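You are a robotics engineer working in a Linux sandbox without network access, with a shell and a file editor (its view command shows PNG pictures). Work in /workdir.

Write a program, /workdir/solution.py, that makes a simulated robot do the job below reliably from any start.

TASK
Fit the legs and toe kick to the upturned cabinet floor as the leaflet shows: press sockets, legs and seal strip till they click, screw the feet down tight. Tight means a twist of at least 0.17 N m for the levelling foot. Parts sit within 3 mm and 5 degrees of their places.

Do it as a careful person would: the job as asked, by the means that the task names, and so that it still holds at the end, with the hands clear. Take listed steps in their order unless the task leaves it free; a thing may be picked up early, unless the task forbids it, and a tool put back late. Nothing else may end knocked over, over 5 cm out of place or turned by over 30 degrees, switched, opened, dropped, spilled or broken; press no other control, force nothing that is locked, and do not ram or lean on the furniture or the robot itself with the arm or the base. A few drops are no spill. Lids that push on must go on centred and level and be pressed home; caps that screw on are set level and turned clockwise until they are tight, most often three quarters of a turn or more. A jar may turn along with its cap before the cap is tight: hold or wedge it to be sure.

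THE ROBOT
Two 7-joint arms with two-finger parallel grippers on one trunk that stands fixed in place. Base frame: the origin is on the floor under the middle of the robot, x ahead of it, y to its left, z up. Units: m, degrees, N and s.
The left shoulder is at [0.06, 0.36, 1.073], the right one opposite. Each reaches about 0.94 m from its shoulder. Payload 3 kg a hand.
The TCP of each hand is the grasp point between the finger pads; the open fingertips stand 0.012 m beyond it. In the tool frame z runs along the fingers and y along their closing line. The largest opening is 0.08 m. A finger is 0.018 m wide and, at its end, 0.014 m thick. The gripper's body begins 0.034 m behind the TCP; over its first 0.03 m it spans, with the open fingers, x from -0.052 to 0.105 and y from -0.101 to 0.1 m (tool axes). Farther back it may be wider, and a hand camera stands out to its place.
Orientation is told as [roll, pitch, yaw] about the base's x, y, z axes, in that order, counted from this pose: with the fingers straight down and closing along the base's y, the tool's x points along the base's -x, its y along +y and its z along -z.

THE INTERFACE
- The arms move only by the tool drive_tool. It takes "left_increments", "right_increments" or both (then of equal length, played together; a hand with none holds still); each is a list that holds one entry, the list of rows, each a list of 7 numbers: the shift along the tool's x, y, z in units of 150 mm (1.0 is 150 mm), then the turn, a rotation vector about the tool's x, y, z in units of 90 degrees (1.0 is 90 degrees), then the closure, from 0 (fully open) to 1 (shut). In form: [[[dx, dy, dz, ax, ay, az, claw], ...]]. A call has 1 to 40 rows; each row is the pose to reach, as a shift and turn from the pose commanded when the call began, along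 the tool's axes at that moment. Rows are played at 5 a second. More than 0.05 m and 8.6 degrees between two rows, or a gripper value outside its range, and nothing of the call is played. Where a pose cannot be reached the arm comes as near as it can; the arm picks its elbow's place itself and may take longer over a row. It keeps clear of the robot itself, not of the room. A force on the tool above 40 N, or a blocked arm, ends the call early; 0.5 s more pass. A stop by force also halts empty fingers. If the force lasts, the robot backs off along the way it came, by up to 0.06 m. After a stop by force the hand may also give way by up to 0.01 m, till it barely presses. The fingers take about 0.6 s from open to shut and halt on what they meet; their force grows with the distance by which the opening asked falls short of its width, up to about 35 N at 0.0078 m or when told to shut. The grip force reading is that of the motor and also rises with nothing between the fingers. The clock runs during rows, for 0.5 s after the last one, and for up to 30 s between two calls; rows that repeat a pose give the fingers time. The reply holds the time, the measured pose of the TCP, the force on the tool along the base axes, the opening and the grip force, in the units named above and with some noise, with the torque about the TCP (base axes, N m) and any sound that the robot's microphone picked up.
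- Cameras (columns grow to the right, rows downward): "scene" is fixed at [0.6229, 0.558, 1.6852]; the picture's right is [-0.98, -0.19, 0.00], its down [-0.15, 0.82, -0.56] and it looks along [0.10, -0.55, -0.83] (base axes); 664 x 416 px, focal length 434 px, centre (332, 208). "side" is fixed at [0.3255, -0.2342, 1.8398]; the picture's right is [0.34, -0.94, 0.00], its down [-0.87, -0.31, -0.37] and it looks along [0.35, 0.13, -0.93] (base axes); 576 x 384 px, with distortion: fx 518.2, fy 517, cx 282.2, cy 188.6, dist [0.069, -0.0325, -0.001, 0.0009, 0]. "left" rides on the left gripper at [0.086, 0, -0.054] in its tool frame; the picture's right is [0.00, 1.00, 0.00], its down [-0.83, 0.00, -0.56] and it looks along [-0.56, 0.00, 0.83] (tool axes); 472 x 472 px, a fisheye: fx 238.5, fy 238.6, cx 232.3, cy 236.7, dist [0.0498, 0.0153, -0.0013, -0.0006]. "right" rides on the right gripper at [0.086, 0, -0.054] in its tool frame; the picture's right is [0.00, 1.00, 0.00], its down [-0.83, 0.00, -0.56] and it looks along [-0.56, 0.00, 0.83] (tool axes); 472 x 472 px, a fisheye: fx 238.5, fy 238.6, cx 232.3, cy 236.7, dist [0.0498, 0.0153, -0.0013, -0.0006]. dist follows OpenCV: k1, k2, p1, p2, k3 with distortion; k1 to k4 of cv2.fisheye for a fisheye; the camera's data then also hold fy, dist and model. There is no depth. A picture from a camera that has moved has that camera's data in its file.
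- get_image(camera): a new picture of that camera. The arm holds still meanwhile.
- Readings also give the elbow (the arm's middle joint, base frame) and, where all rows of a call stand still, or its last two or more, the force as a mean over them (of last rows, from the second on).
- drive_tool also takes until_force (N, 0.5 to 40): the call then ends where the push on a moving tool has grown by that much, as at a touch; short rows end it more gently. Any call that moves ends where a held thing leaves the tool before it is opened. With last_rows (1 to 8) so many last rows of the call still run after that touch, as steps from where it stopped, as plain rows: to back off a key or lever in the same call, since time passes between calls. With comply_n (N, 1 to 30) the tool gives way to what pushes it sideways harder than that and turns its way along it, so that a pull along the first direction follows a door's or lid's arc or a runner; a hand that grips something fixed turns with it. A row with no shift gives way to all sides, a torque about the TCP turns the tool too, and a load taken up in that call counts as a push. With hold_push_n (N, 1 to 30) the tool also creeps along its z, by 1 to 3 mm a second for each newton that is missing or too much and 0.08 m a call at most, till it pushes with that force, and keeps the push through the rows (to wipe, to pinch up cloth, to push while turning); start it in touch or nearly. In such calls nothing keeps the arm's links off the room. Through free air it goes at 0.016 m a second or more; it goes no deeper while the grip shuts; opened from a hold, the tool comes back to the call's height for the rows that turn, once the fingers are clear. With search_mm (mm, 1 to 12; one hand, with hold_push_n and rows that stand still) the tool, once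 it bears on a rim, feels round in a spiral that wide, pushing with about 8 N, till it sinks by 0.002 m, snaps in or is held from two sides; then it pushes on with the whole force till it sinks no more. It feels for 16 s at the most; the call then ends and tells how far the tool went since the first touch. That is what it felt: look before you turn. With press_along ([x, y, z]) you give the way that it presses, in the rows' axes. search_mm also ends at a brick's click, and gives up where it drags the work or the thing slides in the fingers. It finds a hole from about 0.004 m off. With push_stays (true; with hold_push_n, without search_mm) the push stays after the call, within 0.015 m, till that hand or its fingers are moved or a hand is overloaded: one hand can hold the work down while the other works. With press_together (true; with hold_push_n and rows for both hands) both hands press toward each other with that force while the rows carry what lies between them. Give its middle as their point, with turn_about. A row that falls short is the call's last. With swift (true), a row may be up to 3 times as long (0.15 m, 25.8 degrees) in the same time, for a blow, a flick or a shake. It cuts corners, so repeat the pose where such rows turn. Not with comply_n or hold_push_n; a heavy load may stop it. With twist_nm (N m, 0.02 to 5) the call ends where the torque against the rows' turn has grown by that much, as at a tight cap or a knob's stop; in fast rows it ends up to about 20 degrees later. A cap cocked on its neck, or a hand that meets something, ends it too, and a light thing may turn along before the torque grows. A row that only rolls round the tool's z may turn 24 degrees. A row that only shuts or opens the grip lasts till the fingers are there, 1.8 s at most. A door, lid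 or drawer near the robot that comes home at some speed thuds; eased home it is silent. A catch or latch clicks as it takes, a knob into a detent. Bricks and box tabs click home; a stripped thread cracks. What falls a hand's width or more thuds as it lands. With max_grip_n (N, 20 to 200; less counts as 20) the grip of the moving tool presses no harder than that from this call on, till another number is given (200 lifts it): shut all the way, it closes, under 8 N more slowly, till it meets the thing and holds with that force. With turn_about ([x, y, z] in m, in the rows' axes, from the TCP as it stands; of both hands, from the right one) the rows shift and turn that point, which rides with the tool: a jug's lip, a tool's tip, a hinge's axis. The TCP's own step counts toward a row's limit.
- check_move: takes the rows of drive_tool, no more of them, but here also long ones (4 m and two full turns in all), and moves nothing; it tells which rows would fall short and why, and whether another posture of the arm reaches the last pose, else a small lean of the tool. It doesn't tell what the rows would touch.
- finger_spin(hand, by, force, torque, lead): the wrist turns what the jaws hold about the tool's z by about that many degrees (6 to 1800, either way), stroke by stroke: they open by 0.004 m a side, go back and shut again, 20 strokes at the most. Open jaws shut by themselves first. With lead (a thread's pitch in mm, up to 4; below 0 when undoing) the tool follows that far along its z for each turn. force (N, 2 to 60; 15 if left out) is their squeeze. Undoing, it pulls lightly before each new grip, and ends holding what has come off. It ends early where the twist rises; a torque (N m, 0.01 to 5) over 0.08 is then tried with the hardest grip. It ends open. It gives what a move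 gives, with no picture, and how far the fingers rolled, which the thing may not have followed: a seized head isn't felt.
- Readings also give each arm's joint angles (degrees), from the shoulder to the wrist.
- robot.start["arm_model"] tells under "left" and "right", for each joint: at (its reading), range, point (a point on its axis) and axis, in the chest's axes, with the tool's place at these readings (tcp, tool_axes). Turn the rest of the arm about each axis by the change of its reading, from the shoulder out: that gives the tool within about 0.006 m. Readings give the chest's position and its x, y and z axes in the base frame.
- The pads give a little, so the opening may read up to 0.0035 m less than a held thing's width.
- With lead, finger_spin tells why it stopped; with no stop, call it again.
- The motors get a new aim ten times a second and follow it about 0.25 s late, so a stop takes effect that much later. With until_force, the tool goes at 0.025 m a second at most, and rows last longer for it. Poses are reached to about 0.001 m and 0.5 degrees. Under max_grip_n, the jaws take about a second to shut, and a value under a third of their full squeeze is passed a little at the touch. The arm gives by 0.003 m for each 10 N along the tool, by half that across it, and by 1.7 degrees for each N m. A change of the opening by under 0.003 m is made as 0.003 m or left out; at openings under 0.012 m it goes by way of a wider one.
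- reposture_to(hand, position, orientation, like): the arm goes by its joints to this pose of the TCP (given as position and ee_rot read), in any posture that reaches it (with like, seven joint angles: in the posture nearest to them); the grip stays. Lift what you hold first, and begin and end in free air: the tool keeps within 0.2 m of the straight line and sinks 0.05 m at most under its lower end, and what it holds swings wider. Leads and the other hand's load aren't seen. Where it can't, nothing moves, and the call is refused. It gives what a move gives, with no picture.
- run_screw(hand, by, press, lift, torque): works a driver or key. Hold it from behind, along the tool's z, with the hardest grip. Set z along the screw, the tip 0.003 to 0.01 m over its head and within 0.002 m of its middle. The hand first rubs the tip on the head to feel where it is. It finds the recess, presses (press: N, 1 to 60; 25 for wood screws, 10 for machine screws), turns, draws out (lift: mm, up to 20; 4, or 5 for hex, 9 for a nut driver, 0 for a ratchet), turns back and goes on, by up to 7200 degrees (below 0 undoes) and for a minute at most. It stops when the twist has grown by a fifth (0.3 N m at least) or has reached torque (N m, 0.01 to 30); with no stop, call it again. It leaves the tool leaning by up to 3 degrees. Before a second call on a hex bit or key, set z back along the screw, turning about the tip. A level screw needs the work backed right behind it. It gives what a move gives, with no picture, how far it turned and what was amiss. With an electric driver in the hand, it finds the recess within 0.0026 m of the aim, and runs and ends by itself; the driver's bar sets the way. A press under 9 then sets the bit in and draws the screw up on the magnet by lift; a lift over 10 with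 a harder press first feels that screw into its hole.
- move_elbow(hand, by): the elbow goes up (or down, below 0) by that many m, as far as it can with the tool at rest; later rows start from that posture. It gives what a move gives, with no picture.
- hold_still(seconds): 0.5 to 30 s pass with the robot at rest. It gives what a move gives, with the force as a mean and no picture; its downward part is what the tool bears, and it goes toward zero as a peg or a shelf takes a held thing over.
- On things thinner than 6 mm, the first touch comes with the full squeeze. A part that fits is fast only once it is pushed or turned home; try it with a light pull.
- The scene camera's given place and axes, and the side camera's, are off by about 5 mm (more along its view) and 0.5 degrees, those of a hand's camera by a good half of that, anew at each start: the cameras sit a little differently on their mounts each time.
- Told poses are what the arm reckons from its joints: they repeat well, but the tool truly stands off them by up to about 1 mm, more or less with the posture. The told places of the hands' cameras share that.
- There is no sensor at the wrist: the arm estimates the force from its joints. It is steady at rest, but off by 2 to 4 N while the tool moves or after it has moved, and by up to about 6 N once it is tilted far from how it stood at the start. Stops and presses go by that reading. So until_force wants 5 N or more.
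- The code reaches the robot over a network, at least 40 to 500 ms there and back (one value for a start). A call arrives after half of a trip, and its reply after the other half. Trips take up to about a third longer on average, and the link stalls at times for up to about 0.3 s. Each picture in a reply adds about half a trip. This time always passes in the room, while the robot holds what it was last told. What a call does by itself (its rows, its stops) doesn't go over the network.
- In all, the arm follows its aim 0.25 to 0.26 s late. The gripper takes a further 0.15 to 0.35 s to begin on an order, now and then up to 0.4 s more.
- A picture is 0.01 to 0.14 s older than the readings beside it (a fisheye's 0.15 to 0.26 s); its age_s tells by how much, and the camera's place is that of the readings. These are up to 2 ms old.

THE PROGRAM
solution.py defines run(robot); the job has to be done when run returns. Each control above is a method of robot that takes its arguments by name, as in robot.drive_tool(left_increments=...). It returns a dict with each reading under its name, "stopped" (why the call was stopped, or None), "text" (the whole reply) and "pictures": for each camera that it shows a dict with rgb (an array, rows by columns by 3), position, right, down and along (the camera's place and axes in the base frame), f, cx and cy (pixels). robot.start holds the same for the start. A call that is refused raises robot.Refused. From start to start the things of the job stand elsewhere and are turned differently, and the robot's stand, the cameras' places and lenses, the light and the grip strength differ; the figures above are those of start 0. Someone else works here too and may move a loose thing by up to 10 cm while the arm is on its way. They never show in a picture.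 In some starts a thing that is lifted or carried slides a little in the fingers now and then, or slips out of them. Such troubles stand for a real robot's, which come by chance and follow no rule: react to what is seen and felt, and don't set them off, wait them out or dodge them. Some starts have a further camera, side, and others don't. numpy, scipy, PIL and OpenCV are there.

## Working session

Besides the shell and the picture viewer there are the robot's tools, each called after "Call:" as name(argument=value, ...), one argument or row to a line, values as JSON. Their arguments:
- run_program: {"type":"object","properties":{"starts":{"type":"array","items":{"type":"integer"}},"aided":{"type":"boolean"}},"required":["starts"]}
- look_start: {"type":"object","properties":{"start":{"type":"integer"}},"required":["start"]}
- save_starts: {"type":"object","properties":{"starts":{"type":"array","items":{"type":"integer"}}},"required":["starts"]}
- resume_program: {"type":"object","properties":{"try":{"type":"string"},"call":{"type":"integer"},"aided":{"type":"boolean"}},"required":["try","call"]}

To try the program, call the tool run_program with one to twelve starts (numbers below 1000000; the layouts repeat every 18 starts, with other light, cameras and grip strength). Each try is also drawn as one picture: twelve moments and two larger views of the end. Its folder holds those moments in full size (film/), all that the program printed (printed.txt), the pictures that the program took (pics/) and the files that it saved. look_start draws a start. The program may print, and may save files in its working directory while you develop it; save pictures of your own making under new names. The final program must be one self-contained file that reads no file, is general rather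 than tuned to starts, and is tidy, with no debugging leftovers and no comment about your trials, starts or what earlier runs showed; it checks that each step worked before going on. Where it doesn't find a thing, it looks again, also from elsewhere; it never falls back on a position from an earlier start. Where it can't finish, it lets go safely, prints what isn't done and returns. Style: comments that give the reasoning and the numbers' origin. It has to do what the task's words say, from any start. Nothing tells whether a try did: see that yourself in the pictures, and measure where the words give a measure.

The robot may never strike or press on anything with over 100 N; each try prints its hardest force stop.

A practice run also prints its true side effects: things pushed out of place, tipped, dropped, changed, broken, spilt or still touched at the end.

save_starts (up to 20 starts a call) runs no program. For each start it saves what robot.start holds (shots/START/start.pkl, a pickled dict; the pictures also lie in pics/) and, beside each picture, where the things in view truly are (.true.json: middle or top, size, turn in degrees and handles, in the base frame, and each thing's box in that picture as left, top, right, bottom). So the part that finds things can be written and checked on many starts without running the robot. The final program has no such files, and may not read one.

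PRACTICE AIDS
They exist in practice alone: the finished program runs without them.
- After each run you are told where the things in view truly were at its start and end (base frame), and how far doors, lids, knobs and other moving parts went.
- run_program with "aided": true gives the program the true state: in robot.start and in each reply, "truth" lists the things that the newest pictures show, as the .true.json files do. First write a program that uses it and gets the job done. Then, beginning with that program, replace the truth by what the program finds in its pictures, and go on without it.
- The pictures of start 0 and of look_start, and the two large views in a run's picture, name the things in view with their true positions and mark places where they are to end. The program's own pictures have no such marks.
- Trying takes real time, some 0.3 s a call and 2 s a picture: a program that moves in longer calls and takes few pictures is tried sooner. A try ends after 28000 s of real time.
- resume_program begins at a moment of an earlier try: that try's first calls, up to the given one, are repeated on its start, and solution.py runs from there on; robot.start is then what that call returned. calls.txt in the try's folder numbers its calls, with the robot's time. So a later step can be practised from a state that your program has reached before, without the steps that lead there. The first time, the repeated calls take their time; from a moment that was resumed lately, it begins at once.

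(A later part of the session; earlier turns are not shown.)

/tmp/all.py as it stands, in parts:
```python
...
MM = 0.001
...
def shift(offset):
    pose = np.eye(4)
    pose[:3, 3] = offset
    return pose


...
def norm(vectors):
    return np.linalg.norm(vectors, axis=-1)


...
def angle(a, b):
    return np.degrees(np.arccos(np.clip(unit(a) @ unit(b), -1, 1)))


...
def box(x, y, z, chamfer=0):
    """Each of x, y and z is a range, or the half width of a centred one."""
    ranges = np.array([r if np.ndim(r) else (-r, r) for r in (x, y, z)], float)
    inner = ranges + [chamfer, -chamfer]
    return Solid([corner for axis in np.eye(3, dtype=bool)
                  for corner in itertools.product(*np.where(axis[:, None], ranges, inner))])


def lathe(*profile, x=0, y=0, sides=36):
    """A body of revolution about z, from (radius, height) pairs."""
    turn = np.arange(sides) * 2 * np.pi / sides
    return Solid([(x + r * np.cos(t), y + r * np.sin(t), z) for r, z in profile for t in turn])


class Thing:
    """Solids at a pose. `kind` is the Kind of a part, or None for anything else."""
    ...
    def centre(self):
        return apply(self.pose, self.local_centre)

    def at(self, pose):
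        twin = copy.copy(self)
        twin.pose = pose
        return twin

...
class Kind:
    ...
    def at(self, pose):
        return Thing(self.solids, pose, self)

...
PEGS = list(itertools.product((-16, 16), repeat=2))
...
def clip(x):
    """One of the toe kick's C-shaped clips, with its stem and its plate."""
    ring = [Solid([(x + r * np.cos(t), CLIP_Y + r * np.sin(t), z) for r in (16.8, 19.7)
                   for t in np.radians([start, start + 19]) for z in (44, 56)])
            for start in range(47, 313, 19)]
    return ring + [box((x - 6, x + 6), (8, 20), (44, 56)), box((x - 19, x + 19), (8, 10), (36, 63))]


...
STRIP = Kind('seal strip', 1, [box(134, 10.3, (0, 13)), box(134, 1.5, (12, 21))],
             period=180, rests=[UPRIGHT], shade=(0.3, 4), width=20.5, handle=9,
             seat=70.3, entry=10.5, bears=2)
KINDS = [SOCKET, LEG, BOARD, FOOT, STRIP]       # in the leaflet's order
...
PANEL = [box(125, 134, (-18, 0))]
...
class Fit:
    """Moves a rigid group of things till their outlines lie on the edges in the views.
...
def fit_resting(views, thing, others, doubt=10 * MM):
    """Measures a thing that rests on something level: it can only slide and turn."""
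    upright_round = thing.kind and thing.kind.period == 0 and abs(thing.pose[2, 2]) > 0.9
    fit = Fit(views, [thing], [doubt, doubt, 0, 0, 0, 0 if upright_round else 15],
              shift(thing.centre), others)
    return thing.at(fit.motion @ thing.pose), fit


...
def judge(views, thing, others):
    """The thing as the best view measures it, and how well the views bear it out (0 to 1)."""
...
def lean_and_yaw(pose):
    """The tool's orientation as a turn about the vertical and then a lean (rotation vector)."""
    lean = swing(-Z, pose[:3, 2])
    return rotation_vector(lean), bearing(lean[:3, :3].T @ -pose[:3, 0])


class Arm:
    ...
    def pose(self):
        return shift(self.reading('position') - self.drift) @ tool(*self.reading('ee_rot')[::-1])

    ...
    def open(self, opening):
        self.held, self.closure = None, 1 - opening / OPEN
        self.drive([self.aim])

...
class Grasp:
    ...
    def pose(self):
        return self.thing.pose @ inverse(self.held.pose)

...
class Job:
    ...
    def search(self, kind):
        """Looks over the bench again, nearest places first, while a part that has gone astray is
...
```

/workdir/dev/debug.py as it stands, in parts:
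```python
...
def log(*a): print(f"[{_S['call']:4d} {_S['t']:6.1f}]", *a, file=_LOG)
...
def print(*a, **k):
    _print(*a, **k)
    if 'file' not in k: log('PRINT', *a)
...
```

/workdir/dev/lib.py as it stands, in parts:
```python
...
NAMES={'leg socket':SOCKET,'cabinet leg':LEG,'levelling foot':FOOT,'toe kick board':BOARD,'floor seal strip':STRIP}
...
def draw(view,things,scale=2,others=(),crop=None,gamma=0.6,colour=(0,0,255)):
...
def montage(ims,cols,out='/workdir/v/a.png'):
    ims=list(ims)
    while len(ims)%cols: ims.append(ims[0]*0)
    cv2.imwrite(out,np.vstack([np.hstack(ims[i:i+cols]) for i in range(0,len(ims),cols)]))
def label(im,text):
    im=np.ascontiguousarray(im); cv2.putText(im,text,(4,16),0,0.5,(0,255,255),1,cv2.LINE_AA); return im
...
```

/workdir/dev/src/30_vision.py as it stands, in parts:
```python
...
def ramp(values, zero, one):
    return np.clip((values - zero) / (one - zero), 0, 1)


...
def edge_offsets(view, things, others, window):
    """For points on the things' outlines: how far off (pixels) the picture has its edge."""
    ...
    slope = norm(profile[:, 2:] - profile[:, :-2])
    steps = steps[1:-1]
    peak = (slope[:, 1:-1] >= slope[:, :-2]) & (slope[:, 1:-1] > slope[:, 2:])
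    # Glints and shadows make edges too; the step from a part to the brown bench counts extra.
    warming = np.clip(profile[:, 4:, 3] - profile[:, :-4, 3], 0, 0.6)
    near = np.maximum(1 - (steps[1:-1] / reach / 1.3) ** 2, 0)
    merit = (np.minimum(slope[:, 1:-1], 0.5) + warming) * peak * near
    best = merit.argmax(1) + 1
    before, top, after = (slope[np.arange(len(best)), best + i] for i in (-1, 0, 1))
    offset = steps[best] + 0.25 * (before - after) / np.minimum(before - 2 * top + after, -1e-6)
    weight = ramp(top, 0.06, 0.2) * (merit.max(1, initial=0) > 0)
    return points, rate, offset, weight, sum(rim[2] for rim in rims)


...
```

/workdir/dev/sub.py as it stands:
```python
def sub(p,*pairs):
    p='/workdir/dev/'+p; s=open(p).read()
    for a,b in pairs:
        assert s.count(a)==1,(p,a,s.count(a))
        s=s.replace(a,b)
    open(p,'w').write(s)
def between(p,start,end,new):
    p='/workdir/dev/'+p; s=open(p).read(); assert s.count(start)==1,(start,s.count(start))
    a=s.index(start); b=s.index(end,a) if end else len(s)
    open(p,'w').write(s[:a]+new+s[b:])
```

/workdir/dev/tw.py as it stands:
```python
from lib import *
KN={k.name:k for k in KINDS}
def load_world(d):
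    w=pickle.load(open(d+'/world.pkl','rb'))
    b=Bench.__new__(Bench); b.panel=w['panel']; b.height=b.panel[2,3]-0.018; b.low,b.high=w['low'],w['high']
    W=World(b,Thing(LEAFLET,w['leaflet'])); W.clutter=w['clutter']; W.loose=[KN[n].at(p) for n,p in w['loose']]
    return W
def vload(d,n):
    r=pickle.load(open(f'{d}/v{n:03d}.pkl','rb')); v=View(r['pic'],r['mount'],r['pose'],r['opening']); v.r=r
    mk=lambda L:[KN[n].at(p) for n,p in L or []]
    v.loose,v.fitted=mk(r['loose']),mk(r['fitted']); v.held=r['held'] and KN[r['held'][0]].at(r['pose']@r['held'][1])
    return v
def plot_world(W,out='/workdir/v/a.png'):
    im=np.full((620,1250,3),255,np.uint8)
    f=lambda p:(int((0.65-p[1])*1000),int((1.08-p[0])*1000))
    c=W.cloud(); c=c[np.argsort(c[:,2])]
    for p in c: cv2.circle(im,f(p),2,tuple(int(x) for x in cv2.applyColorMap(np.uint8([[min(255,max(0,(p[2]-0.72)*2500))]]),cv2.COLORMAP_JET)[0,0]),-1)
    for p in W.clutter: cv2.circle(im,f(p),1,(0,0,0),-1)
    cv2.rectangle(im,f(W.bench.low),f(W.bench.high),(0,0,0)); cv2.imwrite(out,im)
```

```bash
cd /workdir/dev; f(){ W=220 ./L "$@" | grep -v "ADVANCE\|> set_on\|> install"| sed 's/  */ /g'; echo; }; f 027_start3 120 135; f 027_start3 556 574; f 027_start5 69 86; f 027_start6 210 224; f 027_start6 330 346
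```

```text
[ 128 215.1] look 29 left HELD l socket err(tool) [-2.4 0.1 0.8] tilt 0 vs 0 yaw -1
[ 128 215.1] hold 29 socket moved [-0.9 -0.1 -0.2] 0.2 sup 0.93
[ 131 218.8] look 30 left HELD l socket err(tool) [-1.2 0.2 0.8] tilt 1 vs 0 yaw -0
[ 131 218.8] hold 30 socket moved [-0.3 0.1 0.4] 0.1 sup 0.85
[ 131 218.8] fit sight_seat [30] 10 step [ 0.74 1.69 -0.77 0. 0. 0.1 ] spread [0.24 0.29 0.23 0. 0. 0.11] seen 0.61 sup 0.77
[ 132 222.2] < set_on [642.13 12.18 761.66] lean [-0.28 0.05] yaw -73.1 0.2s z 763.8
[ 132 222.2] > press_home left

[ 556 980.9] < choose_grasp Grasp(right foot [ 894. -349.56 736.5 ] [ 892.89 -350.2 750.02] lean [ 10. -17.32] yaw 30.0 cost 68) 0.4s 
[ 556 980.9] > take Grasp(right foot [ 894. -349.56 736.5 ] [ 892.89 -350.2 750.02] lean [ 10. -17.32] yaw 30.0 cost 68)
[ 565 993.5] look 65 right HELD r foot err(tool) [-4. 0.1 1. ] tilt 0 vs 0 yaw -8
[ 565 993.5] hold 65 foot moved [-0.1 0.1 -0.3] 0.5 sup 0.78
[ 570 1001.4] look 66 right HELD r foot err(tool) [-3.2 0.6 1.3] tilt 0 vs 0 yaw -9
[ 570 1001.4] hold 66 foot moved [-0.1 0.4 -0.2] 0.3 sup 0.70
[ 570 1001.4] fit sight_seat [66] 12 step [-0.89 -0.4 -0.66 0. 0. -0.43] spread [0.06 0.12 0.16 0. 0. 0.07] seen 0.40 sup 0.57
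[ 572 1011.5] < set_on [ 642.42 -182.33 836.79] lean [ 9.99 16.55] yaw 149.8 0.9s z 847.3

[ 69 111.1] found leg@[836.38 82.45 737.3 ] 0.99 | leg@[773.85 207.18 737.3 ] 0.96 | leg@[616.63 60.98 737.3 ] 0.94 | leg@[581.41 202.3 737.3 ] 0.93 | socket@[740.59 100.98 741.1 ] 0.90 | socket@[910.77 328.42 741
[ 69 111.1] < set_up None 59.0s panel [ 737.34 -134.56 739.1 ] -0.04 drift [-0.52 -0.91 -0.8 ] bench [ 0.56 -0.58] [1.08 0.56] clutter 2290 leg@[836.38 82.45 737.3 ] | foot@[ 901.43 -366.37 737.1 ] | leg@[773.85 207
[ 69 111.1] < choose_grasp Grasp(right socket [740.59 100.98 741.1 ] [739.96 99.87 755.45] lean [17.4 -9.86] yaw 60.4 cost 52) 0.9s 
[ 69 111.1] > take Grasp(right socket [740.59 100.98 741.1 ] [739.96 99.87 755.45] lean [17.4 -9.86] yaw 60.4 cost 52)
[ 80 160.2] look 20 right HELD r socket err(tool) [ 5.2 0.1 -0.2] tilt 0 vs 0 yaw -0
[ 80 160.2] hold 20 socket moved [ 1.2 -0.1 0.1] 0.3 sup 0.80
[ 83 165.0] look 21 right HELD r socket err(tool) [ 3.1 -1. 0.2] tilt 0 vs 0 yaw -0
[ 83 165.0] hold 21 socket moved [ 1.8 0.2 -0.8] 0.1 sup 0.89
[ 83 165.0] fit sight_seat [21] 16 step [-0.07 0.37 0.06 0. 0. -0.03] spread [0.44 0.15 0.33 0. 0. 0.38] seen 0.15 sup 1.00
[ 84 169.2] < set_on [825. -39.37 763.91] lean [ 0.06 -20.29] yaw -0.0 0.3s z 764.9
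[ 84 169.2] > press_home right

[ 216 417.6] look 43 right HELD r leg err(tool) [ 1.6 -0.5 -0.4] tilt 40 vs 40 yaw 0
[ 216 417.6] hold 43 leg moved [-2.6 0.2 4. ] 1.5 sup 0.85
[ 219 422.0] look 44 right HELD r leg err(tool) [ 4.2 -0.4 -4.4] tilt 1 vs 0 yaw 0
[ 219 422.0] hold 44 leg moved [ 1. 0.1 -0.2] 0.4 sup 0.70
[ 219 422.0] fit sight_seat [44] 4 step [ 0.83 -0.51 -0.2 0. 0. -0.2 ] spread [0.12 0.21 0.22 0. 0. 0.11] seen 0.39 sup 0.77
[ 221 433.8] < set_on [771.19 8.07 802.79] lean [10.34 -5.85] yaw 59.9 0.2s z 800.6
[ 221 433.8] > press_home right

[ 330 647.0] < choose_grasp Grasp(right toe kick [ 813.97 -398.11 760.9 ] [ 812.12 -373.37 787.65] lean [0. 0.] yaw 4.3 cost 1) 0.2s 
[ 330 647.0] > take Grasp(right toe kick [ 813.97 -398.11 760.9 ] [ 812.12 -373.37 787.65] lean [0. 0.] yaw 4.3 cost 1)
[ 339 660.7] look 58 right HELD r toe kick err(tool) [-3.3 -0.9 0.8] tilt 0 vs 0 yaw -0
[ 339 660.7] hold 58 toe kick moved [-4. 0.4 -1.6] 1.6 sup 0.85
[ 339 660.7] < take None 3.6s 
[ 343 670.8] look 59 right HELD r toe kick err(tool) [ 0.7 -1.5 1.9] tilt 2 vs 0 yaw -0
[ 343 670.8] hold 59 toe kick moved [0. 0. 0.4] 0.2 sup 0.70
[ 343 670.8] fit sight_seat [59] 8 step [ 0.78 0.03 -0.16 0. 0. -0.05] spread [0.2 0.2 0.32 0. 0. 0.08] seen 0.29 sup 0.77
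[ 345 683.3] < set_on [604.75 -88.89 804.16] lean [-1.76 -0.53] yaw 90.2 0.7s z 805.5
```

```bash
cd /workdir/dev; cat lib.py | head -70; cat > t24.py <<'E'
from tw import *
# held part: belief (yellow) and truth-shifted
ims=[]
for a in sys.argv[2:]:
    run,n=a.split(':'); d=glob.glob('../runs/'+run+'*')[0]; v=vload(d,int(n)); L=v.held; k=L.kind
    c=[t for t in v.r['truth'] if t['name'].split()[-1] in k.name+' board' and norm(np.array(t['centre'])-L.centre)<0.04]
    t=min(c,key=lambda t:norm(np.array(t['centre'])-L.centre))
    ims.append(label(draw(v,[L],2.5,crop=460,gamma=0.5),a))
montage(ims,int(sys.argv[1]))
E
python3 t24.py 3 027_start3:65 027_start3:66 027_start5:20 027_start7:52 027_start6:43 027_start6:44
```

```text
import glob,pickle,os,sys
def load(upto='99'):
    src=''.join(open(f).read() for f in sorted(glob.glob('/workdir/dev/src/*.py')) if os.path.basename(f)[:2]<=upto)
    g={'__name__':'__main__'}; open('/tmp/all.py','w').write(src); exec(compile(src,'/tmp/all.py','exec'),g); return g
globals().update({k:v for k,v in load(os.environ.get('UPTO','99')).items() if not k.startswith('__')})
np.set_printoptions(precision=2,suppress=True,linewidth=170)
def oldview(f,mount=np.zeros(6)):
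    pic,p,R,o,t=pickle.load(open(f,'rb')); T=shift(p); T[:3,:3]=R
    return View(pic,mount,T,o)
NAMES={'leg socket':SOCKET,'cabinet leg':LEG,'levelling foot':FOOT,'toe kick board':BOARD,'floor seal strip':STRIP}
def from_truth(t):
    k=NAMES.get(t['name'])
    if k is None: return None
    x,y,z=t['centre']
    return k.resting(0,x,y,t['yaw'],0.72)
def draw(view,things,scale=2,others=(),crop=None,gamma=0.6,colour=(0,0,255)):
    im=cv2.resize((255*(view.rgb[...,::-1]/255.)**gamma).astype(np.uint8),None,fx=scale,fy=scale,interpolation=cv2.INTER_CUBIC)
    P=[]
    for t in things:
        p,o=t.outline(view.eye,max(norm(t.centre-view.eye)/240*2.5,0.0005)); p=p[view.shows(p,[x for x in (*things,*others) if x is not t])]
        for u in view.pixels(p): cv2.circle(im,tuple(np.round(((u+0.5)*scale-0.5)*16).astype(int)),12,colour,-1,cv2.LINE_AA,4); P.append(u)
    if crop and P:
        c=((np.min(P,0)+np.max(P,0))/2*scale).astype(int)
        im=cv2.getRectSubPix(im,(crop,crop),tuple(c.astype(float)))
    return cv2.rotate(im,cv2.ROTATE_180)
def montage(ims,cols,out='/workdir/v/a.png'):
    ims=list(ims)
    while len(ims)%cols: ims.append(ims[0]*0)
    cv2.imwrite(out,np.vstack([np.hstack(ims[i:i+cols]) for i in range(0,len(ims),cols)]))
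def label(im,text):
    im=np.ascontiguousarray(im); cv2.putText(im,text,(4,16),0,0.5,(0,255,255),1,cv2.LINE_AA); return im
import json
NOM=np.eye(4); NOM[:3,:3]=np.array([[0,1,0],[-0.8253,0,-0.5648],[-0.5648,0,0.8253]]).T; NOM[:3,3]=[0.086,0,-0.054]
def pngview(f,mount,opening):
    pic=json.load(open(f[:-4]+'.json')); pic['rgb']=cv2.imread(f)[...,::-1].copy()
    C=shift(pic['position']); C[:3,:3]=np.array([pic['right'],pic['down'],pic['along']]).T
    return View(pic,mount,C@inverse(NOM),opening)
```

View /workdir/v/a.png

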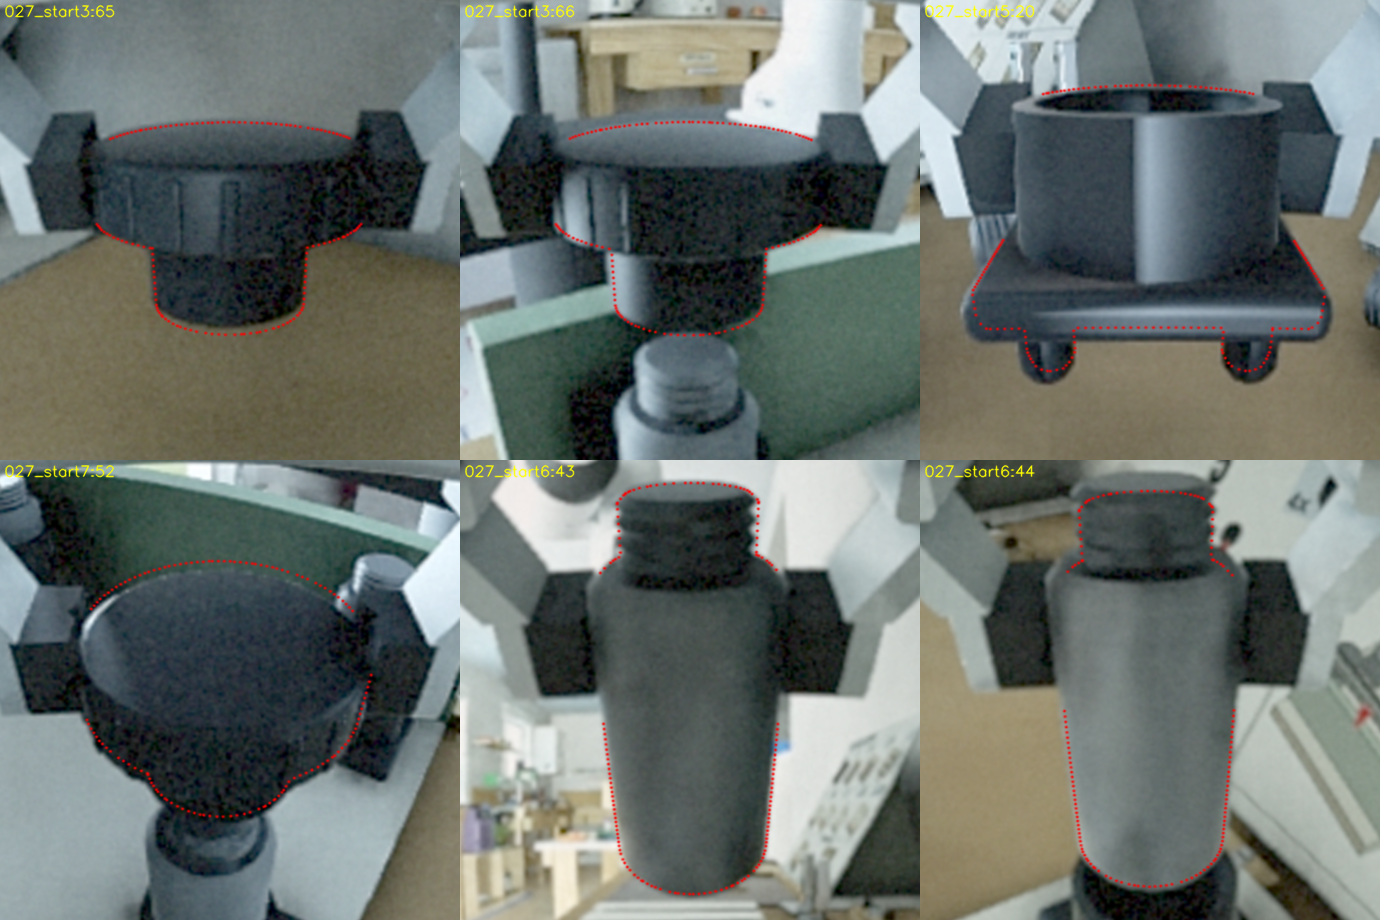

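```bash
cd /workdir/dev; cat > t25.py <<'E'
from tw import *
# hover looks: error of the belief before and after judge, against truth
def truth_of(v,th,within=0.03):
    c=[t for t in v.r['truth'] or [] if NAMES.get(t['name']) is th.kind and norm(np.array(t['centre'])-th.centre)<within]
    return min(c,key=lambda t:norm(np.array(t['centre'])-th.centre)) if c else None
import re
rows=[]
for d in sorted(glob.glob('../runs/'+sys.argv[1]+'*')):
    lines=open(d+'/log.txt').read().split('\n'); want=None
    for l in lines:
        m=re.search(r'> take Grasp\((\w+) ([a-z ]+) \[(.*?)\]',l)
        if m: want=np.array(m.group(3).split(),float)/1000
        m=re.search(r'  look (\d+)',l)
        if m and want is not None:
            v=vload(d,int(m.group(1))); th=min(v.loose,key=lambda t:norm(t.centre-want)); want=None
            others=[o for o in v.loose+v.fitted if o is not th]+[Thing(PANEL,v.r['panel'])]
            me,s=judge([v],th,others); t=truth_of(v,th)
            if t is None: print(d[-10:],m.group(1),th.kind.name,'gone',round(s,2)); continue
            f,fit=fit_resting([v],th,others)
            e0=(th.centre-t['centre'])*1000; e1=(me.centre-t['centre'])*1000
            rows.append((th.kind.name,norm(e0[:2]),norm(e1[:2]),s))
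            if norm(e1[:2])>2.2 or s<0.65 or len(sys.argv)>2: print(d[-10:],m.group(1),v.r['name'][0],th.kind.name,(th.centre*1000).round(),'before',e0.round(1),'after',e1.round(1),'sup %.2f'%s,'fit %.2f seen %.2f spread %.1f'%(fit.support,fit.seen,fit.spread[:2].max()*1000),'lean',lean_and_yaw(v.r['pose'])[0][:2].round())
for k in KINDS:
    a=np.array([r[1:] for r in rows if r[0]==k.name])
    if len(a): print(k.name,len(a),'before',np.percentile(a[:,0],[50,90,100]),'after',np.percentile(a[:,1],[50,90,100]),'sup',np.percentile(a[:,2],[0,10,50]))
E
python3 t25.py 027 | cut -c1-190
```

```text
027_start0 38 socket gone 0.1
027_start2 62 r seal strip [ 740. -487.  731.] before [25.6  2.2  1. ] after [25.6  2.2  1. ] sup 0.00 fit 0.61 seen 0.89 spread 3.1 lean [-0.  0.]
027_start3 64 r foot [ 894. -350.  736.] before [-2.   0.4  0.5] after [-3.7 -1.1  0.5] sup 0.81 fit 0.81 seen 1.00 spread 0.2 lean [ 10. -17.]
027_start3 67 r seal strip [ 763. -484.  731.] before [1.6 0.1 1. ] after [1.1 1.2 1. ] sup 0.54 fit 0.54 seen 0.90 spread 0.7 lean [0. 0.]
027_start3 71 r seal strip [ 762. -484.  731.] before [ 0.9 -0.1  1. ] after [0.1 0.2 1. ] sup 0.61 fit 0.61 seen 0.89 spread 0.7 lean [-0. -0.]
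027_start5 19 r socket [741. 101. 741.] before [-0.4  1.   1.1] after [1.5 3.9 1.1] sup 0.76 fit 0.76 seen 1.00 spread 0.2 lean [ 17. -10.]
027_start5 22 r socket [674. 198. 741.] before [0.1 1.8 1.1] after [0.9 2.2 1.1] sup 0.68 fit 0.68 seen 1.00 spread 0.2 lean [ 11. -10.]
027_start5 74 r socket [ 697. -229.  759.] before [ 4.4  1.7 10.1] after [ 4.5 -1.1 10.1] sup 0.24 fit 0.24 seen 1.00 spread 0.3 lean [0. 0.]
027_start5 99 r socket [ 689. -226.  759.] before [-3.9  5.2 10.1] after [-6.1  4.1 10.1] sup 0.22 fit 0.22 seen 1.00 spread 0.3 lean [0. 0.]
027_start5 103 r socket [ 692. -230.  759.] before [-0.5  0.6 10.1] after [-3.2  0.8 10.1] sup 0.44 fit 0.44 seen 1.00 spread 0.2 lean [0. 0.]
027_start5 152 r socket [ 689. -226.  759.] before [-3.7  5.1 10.1] after [-3.4  4.2 10.1] sup 0.44 fit 0.44 seen 1.00 spread 0.2 lean [0. 0.]
027_start5 159 r socket [ 692. -217.  759.] before [-1.2 13.8 10.1] after [ 3.5 10.8 10.1] sup 0.25 fit 0.25 seen 1.00 spread 0.3 lean [ 0. -0.]
027_start5 166 r socket [ 692. -217.  759.] before [-1.2 14.  10.1] after [ 0.3 18.8 10.1] sup 0.33 fit 0.33 seen 1.00 spread 0.3 lean [0. 0.]
027_start5 191 r socket [ 691. -219.  759.] before [-1.7 11.5 10.1] after [-1.4  6.9 10.1] sup 0.51 fit 0.51 seen 1.00 spread 0.2 lean [0. 0.]
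027_start5 198 r socket [ 689. -226.  759.] before [-3.6  5.2 10.1] after [-1.5  4.  10.1] sup 0.25 fit 0.25 seen 1.00 spread 0.4 lean [-0.  0.]
027_start5 223 r socket [ 691. -220.  759.] before [-1.7 11.4 10.1] after [-0.5  9.8 10.1] sup 0.43 fit 0.43 seen 1.00 spread 0.3 lean [0. 0.]
027_start6 37 l socket [726. 340. 741.] before [1.  1.3 0.9] after [ 0.6 -0.2  0.9] sup 0.63 fit 0.63 seen 1.00 spread 0.2 lean [ 5. -2.]
027_start6 57 r toe kick [ 814. -398.  761.] before [-2.   0.9  0.9] after [-2.4  0.4  0.9] sup 0.63 fit 0.63 seen 1.00 spread 0.2 lean [0. 0.]
027_start6 72 r seal strip [ 664. -472.  731.] before [-0.1  0.3  1.4] after [0.6 0.8 1.4] sup 0.52 fit 0.52 seen 0.87 spread 1.2 lean [0. 0.]
027_start6 76 r seal strip [ 664. -473.  731.] before [-0.  -0.7  1.4] after [-0.   1.1  1.4] sup 0.52 fit 0.52 seen 0.88 spread 0.8 lean [0. 0.]
027_start6 80 r seal strip [ 664. -473.  731.] before [-0.1 -0.7  1.4] after [ 0.3 -0.5  1.4] sup 0.44 fit 0.44 seen 0.86 spread 1.2 lean [-0. -0.]
027_start6 84 r seal strip [ 665. -473.  731.] before [ 1.  -0.7  1.4] after [0.1 1.2 1.4] sup 0.51 fit 0.51 seen 0.89 spread 1.1 lean [ 0. -0.]
027_start6 88 r seal strip [ 665. -471.  731.] before [1.4 0.6 1.4] after [0.3 0.8 1.4] sup 0.52 fit 0.52 seen 0.86 spread 0.8 lean [-0.  0.]
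027_start6 92 r seal strip [ 665. -471.  731.] before [0.9 0.6 1.4] after [0.  1.1 1.4] sup 0.52 fit 0.52 seen 0.88 spread 0.9 lean [ 0. -0.]
027_start6 96 r seal strip [ 665. -473.  731.] before [ 1.1 -0.6  1.4] after [-0.  -0.2  1.4] sup 0.45 fit 0.45 seen 0.86 spread 0.8 lean [0. 0.]
027_start6 100 r seal strip [ 664. -473.  731.] before [-0.4 -1.   1.4] after [0.6 0.4 1.4] sup 0.49 fit 0.49 seen 0.88 spread 1.0 lean [-0. -0.]
027_start6 104 r seal strip [ 665. -473.  731.] before [ 0.8 -0.6  1.4] after [ 0.3 -1.1  1.4] sup 0.51 fit 0.51 seen 0.94 spread 0.6 lean [ 0. 15.]
027_start6 108 r seal strip [ 665. -472.  731.] before [ 0.6 -0.3  1.4] after [-0.2  0.6  1.4] sup 0.52 fit 0.52 seen 0.85 spread 1.3 lean [  0. -10.]
027_start6 112 r seal strip [ 663. -473.  731.] before [-0.7 -0.6  1.4] after [-0.6  1.5  1.4] sup 0.53 fit 0.53 seen 0.94 spread 0.6 lean [ -0. -15.]
027_start6 116 r seal strip [ 663. -473.  731.] before [-0.7 -1.   1.4] after [-2.2  0.4  1.4] sup 0.43 fit 0.43 seen 0.87 spread 1.2 lean [ 0. 10.]
027_start6 120 r seal strip [ 665. -472.  731.] before [0.7 0.  1.4] after [ 0.1 -1.1  1.4] sup 0.53 fit 0.53 seen 1.00 spread 0.7 lean [ 0. 20.]
027_start6 124 r seal strip [ 664. -473.  731.] before [-0.4 -1.1  1.4] after [-0.6  0.7  1.4] sup 0.53 fit 0.53 seen 0.85 spread 0.9 lean [ -0. -10.]
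027_start6 128 r seal strip [ 664. -473.  731.] before [-0.4 -1.2  1.4] after [-0.   1.6  1.4] sup 0.55 fit 0.55 seen 1.00 spread 0.6 lean [ -0. -20.]
027_start7 55 r foot [ 592. -375.  736.] before [ 2.6 -2.  -8.6] after [ 4.7  0.9 -8.6] sup 0.51 fit 0.51 seen 1.00 spread 0.2 lean [ 0. -0.]
027_start7 59 r foot [ 587. -373.  736.] before [-1.7 -0.5 -8.6] after [ 4.5  1.5 -8.6] sup 0.40 fit 0.40 seen 1.00 spread 0.4 lean [0. 0.]
socket 35 before [ 1.23  9.54 14.03] after [ 1.04  7.24 18.84] sup [0.22 0.28 0.8 ]
leg 17 before [0.93 1.66 5.17] after [0.78 1.31 2.17] sup [0.83 0.91 0.97]
toe kick 4 before [1.26 1.95 2.21] after [1.37 2.32 2.48] sup [0.63 0.67 0.76]
foot 15 before [1.45 1.94 3.33] after [0.92 4.35 4.74] sup [0.4  0.57 0.78]
seal strip 19 before [ 1.07  1.54 25.67] after [ 1.05  1.74 25.67] sup [0.   0.44 0.52]
```

```bash
cd /workdir/dev; cat > t26.py <<'E'
from tw import *
ims=[]
for a in sys.argv[2:]:
    run,n,x,y=a.split(':'); d=glob.glob('../runs/'+run+'*')[0]; v=vload(d,int(n))
    th=min(v.loose,key=lambda t:norm(t.centre[:2]-[float(x),float(y)])); others=[o for o in v.loose+v.fitted if o is not th]+[Thing(PANEL,v.r['panel'])]
    f,fit=fit_resting([v],th,others); print(a,(f.centre-th.centre)*1000,fit.support)
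    if th.kind is not STRIP:
        g=Fit([v],[f],[0.01,0.01,0.01,0,0,15],shift(f.centre),others,windows=(2,1.2,0.8,0.8)); print('   free z',g.step*1000,g.spread*1000,g.support)
    ims.append(label(draw(v,[f],float(os.environ.get('SC',3)),crop=int(os.environ.get('CROP',460)),gamma=0.5),a))
montage(ims,int(sys.argv[1]))
E
python3 t26.py 2 027_start3:64:.894:-.35 027_start5:19:.74:.1 ; cp ../v/a.png /tmp/a1.png;  SC=1.9 CROP=460 python3 t26.py 2 027_start6:72:.66:-.47 027_start6:80:.66:-.47; python3 -c "
import cv2,numpy as np
cv2.imwrite('/workdir/v/a.png',np.vstack([cv2.imread('/tmp/a1.png'),cv2.imread('/workdir/v/a.png')]))"
```

```text
027_start3:64:.894:-.35 [-1.68 -1.51  0.  ] 0.80922925
   free z [  0.48   0.22  -0.44   0.     0.   709.43] [   0.55    0.35    0.39    0.      0.   6295.69] 0.86931825
027_start5:19:.74:.1 [1.94 2.89 0.  ] 0.7563735
   free z [   0.54    0.94   -1.09    0.      0.   -258.52] [  0.25   0.38   0.33   0.     0.   472.26] 0.81209874
027_start6:72:.66:-.47 [0.68 0.53 0.  ] 0.5192308
027_start6:80:.66:-.47 [0.44 0.18 0.  ] 0.43714657
```

View /workdir/v/a.png

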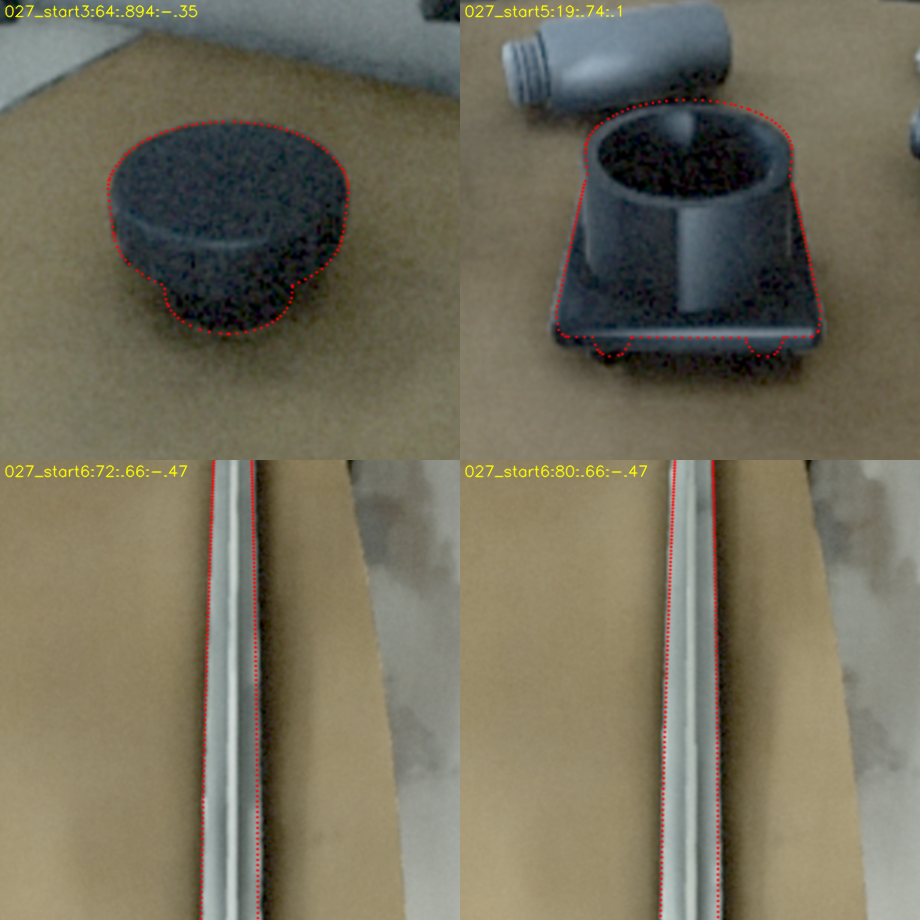

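```bash
cd /workdir/dev; nproc; cat > bench.py <<'E'
# cases for benchmarks: hover looks and held looks, with truth
from tw import *
import re
def truth_of(v,th,within=0.03):
    c=[t for t in v.r['truth'] or [] if NAMES.get(t['name']) is th.kind and norm(np.array(t['centre'])-th.centre)<within]
    return min(c,key=lambda t:norm(np.array(t['centre'])-th.centre)) if c else None
def hover_cases(runs):
    for d in sorted(sum((glob.glob('../runs/'+r+'*') for r in runs),[])):
        want=None; count={}
        for l in open(d+'/log.txt'):
            m=re.search(r'> take Grasp\((\w+) ([a-z ]+) \[(.*?)\]',l)
            if m: want=np.array(m.group(3).split(),float)/1000; name=m.group(2)
            m=re.search(r'  look (\d+)',l)
            if m and want is not None:
                count[name]=count.get(name,0)+1
                if count[name]<=(6 if name!='seal strip' else 4): yield d,int(m.group(1)),want
                want=None
def held_cases(runs):
    for d in sorted(sum((glob.glob('../runs/'+r+'*') for r in runs),[])):
        for l in open(d+'/log.txt'):
            m=re.search(r'  look (\d+) (\w)\w+ +HELD (\w)',l)
            if m and m.group(2)==m.group(3): yield d,int(m.group(1))
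E
cat > t27.py <<'E'
from bench import *
from multiprocessing import Pool
def one(c):
    d,n,want=c; v=vload(d,n); th=min(v.loose,key=lambda t:norm(t.centre-want))
    others=[o for o in v.loose+v.fitted if o is not th]+[Thing(PANEL,v.r['panel'])]
    t=truth_of(v,th,0.008)
    me,s=judge([v],th,others)
    if t is None or abs(t['centre'][2]-th.centre[2])>0.004: return th.kind.name,None,None,s,d[-10:],n
    return th.kind.name,norm((th.centre-t['centre'])[:2])*1000,norm((me.centre-t['centre'])[:2])*1000,s,d[-10:],n
rows=Pool(4).map(one,list(hover_cases(sys.argv[1:])))
for k in KINDS:
    a=np.array([r[1:4] for r in rows if r[0]==k.name and r[1] is not None])
    print(k.name,len(a),'before',np.percentile(a[:,0],[50,90,100]),'after',np.percentile(a[:,1],[50,90,100]),'sup',np.percentile(a[:,2],[0,10,50]),'| wrong',np.array([r[3] for r in rows if r[0]==k.name and r[1] is None]))
print([(r[4],r[5],r[0],round(r[2],1),round(float(r[3]),2)) for r in rows if r[1] is not None and (r[2]>2.5 or r[3]<0.6)])
E
time python3 t27.py 026 027
```

```text
2
socket 35 before [1.19 2.14 3.06] after [0.69 1.54 4.17] sup [0.63 0.76 0.9 ] | wrong [0.   0.1  0.24]
leg 27 before [0.82 2.88 6.87] after [0.74 1.31 2.76] sup [0.83 0.9  0.96] | wrong [0.95 0.99]
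toe kick 6 before [1.23 1.77 2.21] after [1.03 2.2  2.48] sup [0.63 0.69 0.75] | wrong []
foot 18 before [1.06 1.86 2.24] after [1.01 1.46 3.83] sup [0.65 0.67 0.77] | wrong [0.51 0.4 ]
seal strip 8 before [0.87 1.39 1.6 ] after [0.79 1.32 1.62] sup [0.44 0.49 0.53] | wrong [0.]
[('026_start0', 51, 'leg', np.float64(2.8), 0.93), ('027_start3', 64, 'foot', np.float64(3.8), 0.81), ('027_start3', 67, 'seal strip', np.float64(1.6), 0.54), ('027_start5', 19, 'socket', np.float64(4.2), 0.76), ('027_start6', 72, 'seal strip', np.float64(1.0), 0.52), ('027_start6', 76, 'seal strip', np.float64(1.1), 0.52), ('027_start6', 80, 'seal strip', np.float64(0.6), 0.44), ('027_start6', 84, 'seal strip', np.float64(1.2), 0.51)]
real	0m3.773s
user	0m6.591s
sys	0m0.550s
```

```bash
cd /workdir/dev; cp -r src /tmp/src_027; python3 - <<'E'
from sub import *
sub('src/30_vision.py',
('''    before, top, after = (slope[np.arange(len(best)), best + i] for i in (-1, 0, 1))
    offset = steps[best] + 0.25 * (before - after) / np.minimum(before - 2 * top + after, -1e-6)
    weight = ramp(top, 0.06, 0.2) * (merit.max(1, initial=0) > 0)
''','''    rows = np.arange(len(best))
    weight = ramp(slope[rows, best], 0.06, 0.2) * (merit.max(1, initial=0) > 0)
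    # Logarithms find an edge in light and shade alike, but pull a blurred one to its dark side.
    import os
    P=float(os.environ.get('P',1))
    if P>0:
        plain = np.exp(profile[..., :3]*P)
        slope = norm(plain[:, 2:] - plain[:, :-2])
        close = np.clip(best[:, None] + np.arange(-2, 3), 1, len(steps) - 2)
        best = close[rows, slope[rows[:, None], close].argmax(1)] if len(rows) else best
    before, top, after = (slope[rows, best + i] for i in (-1, 0, 1))
    offset = steps[best] + np.clip(0.25 * (before - after) / np.minimum(before - 2 * top + after, -1e-6), -0.25, 0.25)
'''))
E
for P in 0 0.5 1; do echo P=$P; P=$P python3 t27.py 026 027 | sed 's/np.float64//g'; done
```

```text
P=0
socket 35 before [1.19 2.14 3.06] after [0.69 1.54 4.17] sup [0.63 0.76 0.9 ] | wrong [0.   0.1  0.24]
leg 27 before [0.82 2.88 6.87] after [0.74 1.31 2.76] sup [0.83 0.9  0.96] | wrong [0.95 0.99]
toe kick 6 before [1.23 1.77 2.21] after [1.03 2.2  2.48] sup [0.63 0.69 0.75] | wrong []
foot 18 before [1.06 1.86 2.24] after [1.01 1.46 3.83] sup [0.65 0.67 0.77] | wrong [0.51 0.4 ]
seal strip 8 before [0.87 1.39 1.6 ] after [0.79 1.32 1.62] sup [0.44 0.49 0.53] | wrong [0.]
[('026_start0', 51, 'leg', (2.8), 0.93), ('027_start3', 64, 'foot', (3.8), 0.81), ('027_start3', 67, 'seal strip', (1.6), 0.54), ('027_start5', 19, 'socket', (4.2), 0.76), ('027_start6', 72, 'seal strip', (1.0), 0.52), ('027_start6', 76, 'seal strip', (1.1), 0.52), ('027_start6', 80, 'seal strip', (0.6), 0.44), ('027_start6', 84, 'seal strip', (1.2), 0.51)]
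P=0.5
socket 35 before [1.19 2.14 3.06] after [0.64 1.55 4.19] sup [0.67 0.77 0.88] | wrong [0.   0.07 0.28]
leg 27 before [0.82 2.88 6.87] after [0.61 1.23 2.48] sup [0.81 0.88 0.95] | wrong [0.94 0.98]
toe kick 6 before [1.23 1.77 2.21] after [0.75 2.1  2.58] sup [0.74 0.77 0.82] | wrong []
foot 18 before [1.06 1.86 2.24] after [1.07 1.54 3.67] sup [0.58 0.63 0.72] | wrong [0.47 0.35]
seal strip 8 before [0.87 1.39 1.6 ] after [0.53 0.87 1.02] sup [0.57 0.58 0.68] | wrong [0.]
[('027_start3', 64, 'foot', (3.7), 0.87), ('027_start5', 19, 'socket', (4.2), 0.69), ('027_start6', 57, 'toe kick', (2.6), 0.74), ('027_start6', 63, 'foot', (1.0), 0.58), ('027_start6', 69, 'foot', (0.4), 0.58), ('027_start6', 72, 'seal strip', (0.5), 0.58), ('027_start6', 76, 'seal strip', (0.7), 0.57)]
P=1
socket 35 before [1.19 2.14 3.06] after [0.62 1.62 4.25] sup [0.64 0.74 0.87] | wrong [0.   0.08 0.24]
leg 27 before [0.82 2.88 6.87] after [0.61 1.23 2.34] sup [0.73 0.86 0.95] | wrong [0.94 0.98]
toe kick 6 before [1.23 1.77 2.21] after [0.69 1.98 2.62] sup [0.73 0.76 0.79] | wrong []
foot 18 before [1.06 1.86 2.24] after [1.04 1.47 3.48] sup [0.58 0.59 0.67] | wrong [0.46 0.34]
seal strip 8 before [0.87 1.39 1.6 ] after [0.4  0.66 0.73] sup [0.94 0.96 0.99] | wrong [0.]
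[('027_start2', 53, 'foot', (1.1), 0.58), ('027_start3', 61, 'foot', (0.9), 0.59), ('027_start3', 64, 'foot', (3.5), 0.85), ('027_start5', 19, 'socket', (4.3), 0.7), ('027_start6', 57, 'toe kick', (2.6), 0.73), ('027_start6', 69, 'foot', (0.3), 0.59)]
```

```bash
cd /workdir/dev; python3 - <<'E'
from sub import *
sub('src/30_vision.py',
('''    import os
    P=float(os.environ.get('P',1))
    if P>0:
        plain = np.exp(profile[..., :3]*P)
        slope = norm(plain[:, 2:] - plain[:, :-2])
        close = np.clip(best[:, None] + np.arange(-2, 3), 1, len(steps) - 2)
        best = close[rows, slope[rows[:, None], close].argmax(1)] if len(rows) else best
    before, top, after = (slope[rows, best + i] for i in (-1, 0, 1))
    offset = steps[best] + np.clip(0.25 * (before - after) / np.minimum(before - 2 * top + after, -1e-6), -0.25, 0.25)
''','''    slope = norm(np.exp(profile[:, 2:, :3]) - np.exp(profile[:, :-2, :3]))
    close = np.clip(best[:, None] + np.arange(-2, 3), 1, len(steps) - 2)
    best = close[rows, slope[rows[:, None], close].argmax(1)]
    before, top, after = (slope[rows, best + i] for i in (-1, 0, 1))
    between = (before - after) / np.minimum(before - 2 * top + after, -1e-6)
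    offset = steps[best] + 0.25 * np.clip(between, -1, 1)
'''))
E
cat > t28.py <<'E'
# refit dimensions
from bench import *
from multiprocessing import Pool
name=sys.argv[1]; runs=['026','027']
MK={'foot':(lambda p:[lathe((p[0],p[1]),(p[2],p[3]),(p[4],32)),lathe((p[5]-p[6],0),(p[5],p[6]+.01),(p[5],21))],[25.2,19.5,25.4,30.3,24,15,0.3]),
 'socket':(lambda p:[box(p[0],p[0],(p[1],p[2]),p[3]),lathe((p[4],15),(p[4],p[5]))]+[lathe((p[6]-1,0),(p[6],2),(p[6],11),x=x,y=y,sides=8) for x,y in PEGS],[25.2,10.5,18,1.4,20.3,40,4]),
 'leg':(lambda p:[lathe((p[0]-p[1],0),(p[0],p[1]),(p[0],p[2]),(p[3],p[4])),lathe((p[5],61),(p[5],p[6]-1),(p[5]-1,p[6]))],[16.2,2.1,59.4,13.4,62.2,10.7,74])}
mk,p=MK[name]; p=np.array(p,float); cases=[]
for d,n,want in hover_cases(runs):
    v=vload(d,n); th=min(v.loose,key=lambda t:norm(t.centre-want)); t=truth_of(v,th,0.004)
    if th.kind.name==name and t: cases.append((v,judge([v],th,[])[0],[o for o in v.loose+v.fitted if o is not th],[1.5e-3,1.5e-3,0.7e-3,0,0,3*(name!='foot')]))
for d,n in held_cases(runs):
    v=vload(d,n); t=truth_of(v,v.held,0.0022)
    if v.held.kind.name==name and t and abs(t['tilt']-angle(v.held.pose[:3,2],Z))<2: cases.append((v,v.held,[],[1e-3,1e-3,1e-3,.3,.3,2*(name=='socket')]))
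cases=cases[::max(1,len(cases)//40)]
def score(p):
    sol=mk(p); s=[]
    for v,th,others,doubt in cases:
        t=Thing(sol,th.pose,th.kind); f=Fit([v],[t],doubt,shift(t.centre),others,windows=(2,1.2,0.8))
        _,rate,off,w,_=edge_offsets(v,[t.at(f.motion@t.pose)],others,0.8*MM); s.append((w*np.exp(-off**2/2/0.7**2)).mean())
    return np.mean(s)
best=score(p); print(len(cases),best,p)
with Pool(2) as pool:
  for step in (0.6,0.3,0.3,0.15):
    for i in range(len(p)):
        q=[p+s*step*np.eye(len(p))[i] for s in (1,-1)]; q=[x for x in q if (x>0).all()]; r=pool.map(score,q)
        if max(r)>best+0.001: best=max(r); p=q[int(np.argmax(r))]
    print(round(best,3),p)
E
time python3 t28.py foot; python3 t28.py socket; python3 t28.py leg
```

```text
48 0.7229506027154097 [25.2 19.5 25.4 30.3 24.  15.   0.3]
0.771 [25.2 18.9 25.4 30.9 24.6 15.6  0.9]
0.774 [25.2 18.9 25.4 30.9 24.9 15.6  0.9]
0.778 [25.2 18.9 25.4 30.6 24.9 15.6  0.9]
0.778 [25.2 18.9 25.4 30.6 24.9 15.6  0.9]
48 0.8172767491732783 [25.2 10.5 18.   1.4 20.3 40.   4. ]
0.817 [25.2 10.5 18.   1.4 20.3 40.   4. ]
0.831 [25.5 10.5 17.7  1.4 20.3 40.   4.3]
0.831 [25.5 10.5 17.7  1.4 20.3 40.   4.3]
0.832 [25.5  10.5  17.7   1.4  20.45 40.    4.3 ]
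70 0.8135223049675147 [16.2  2.1 59.4 13.4 62.2 10.7 74. ]
0.821 [16.2  1.5 58.8 13.4 62.2 10.7 74. ]
0.821 [16.2  1.5 58.8 13.4 62.2 10.7 74. ]
0.821 [16.2  1.5 58.8 13.4 62.2 10.7 74. ]
0.831 [16.05  1.65 58.8  13.4  62.2  10.7  73.85]
real	0m22.488s
user	0m37.645s
sys	0m0.641s
```

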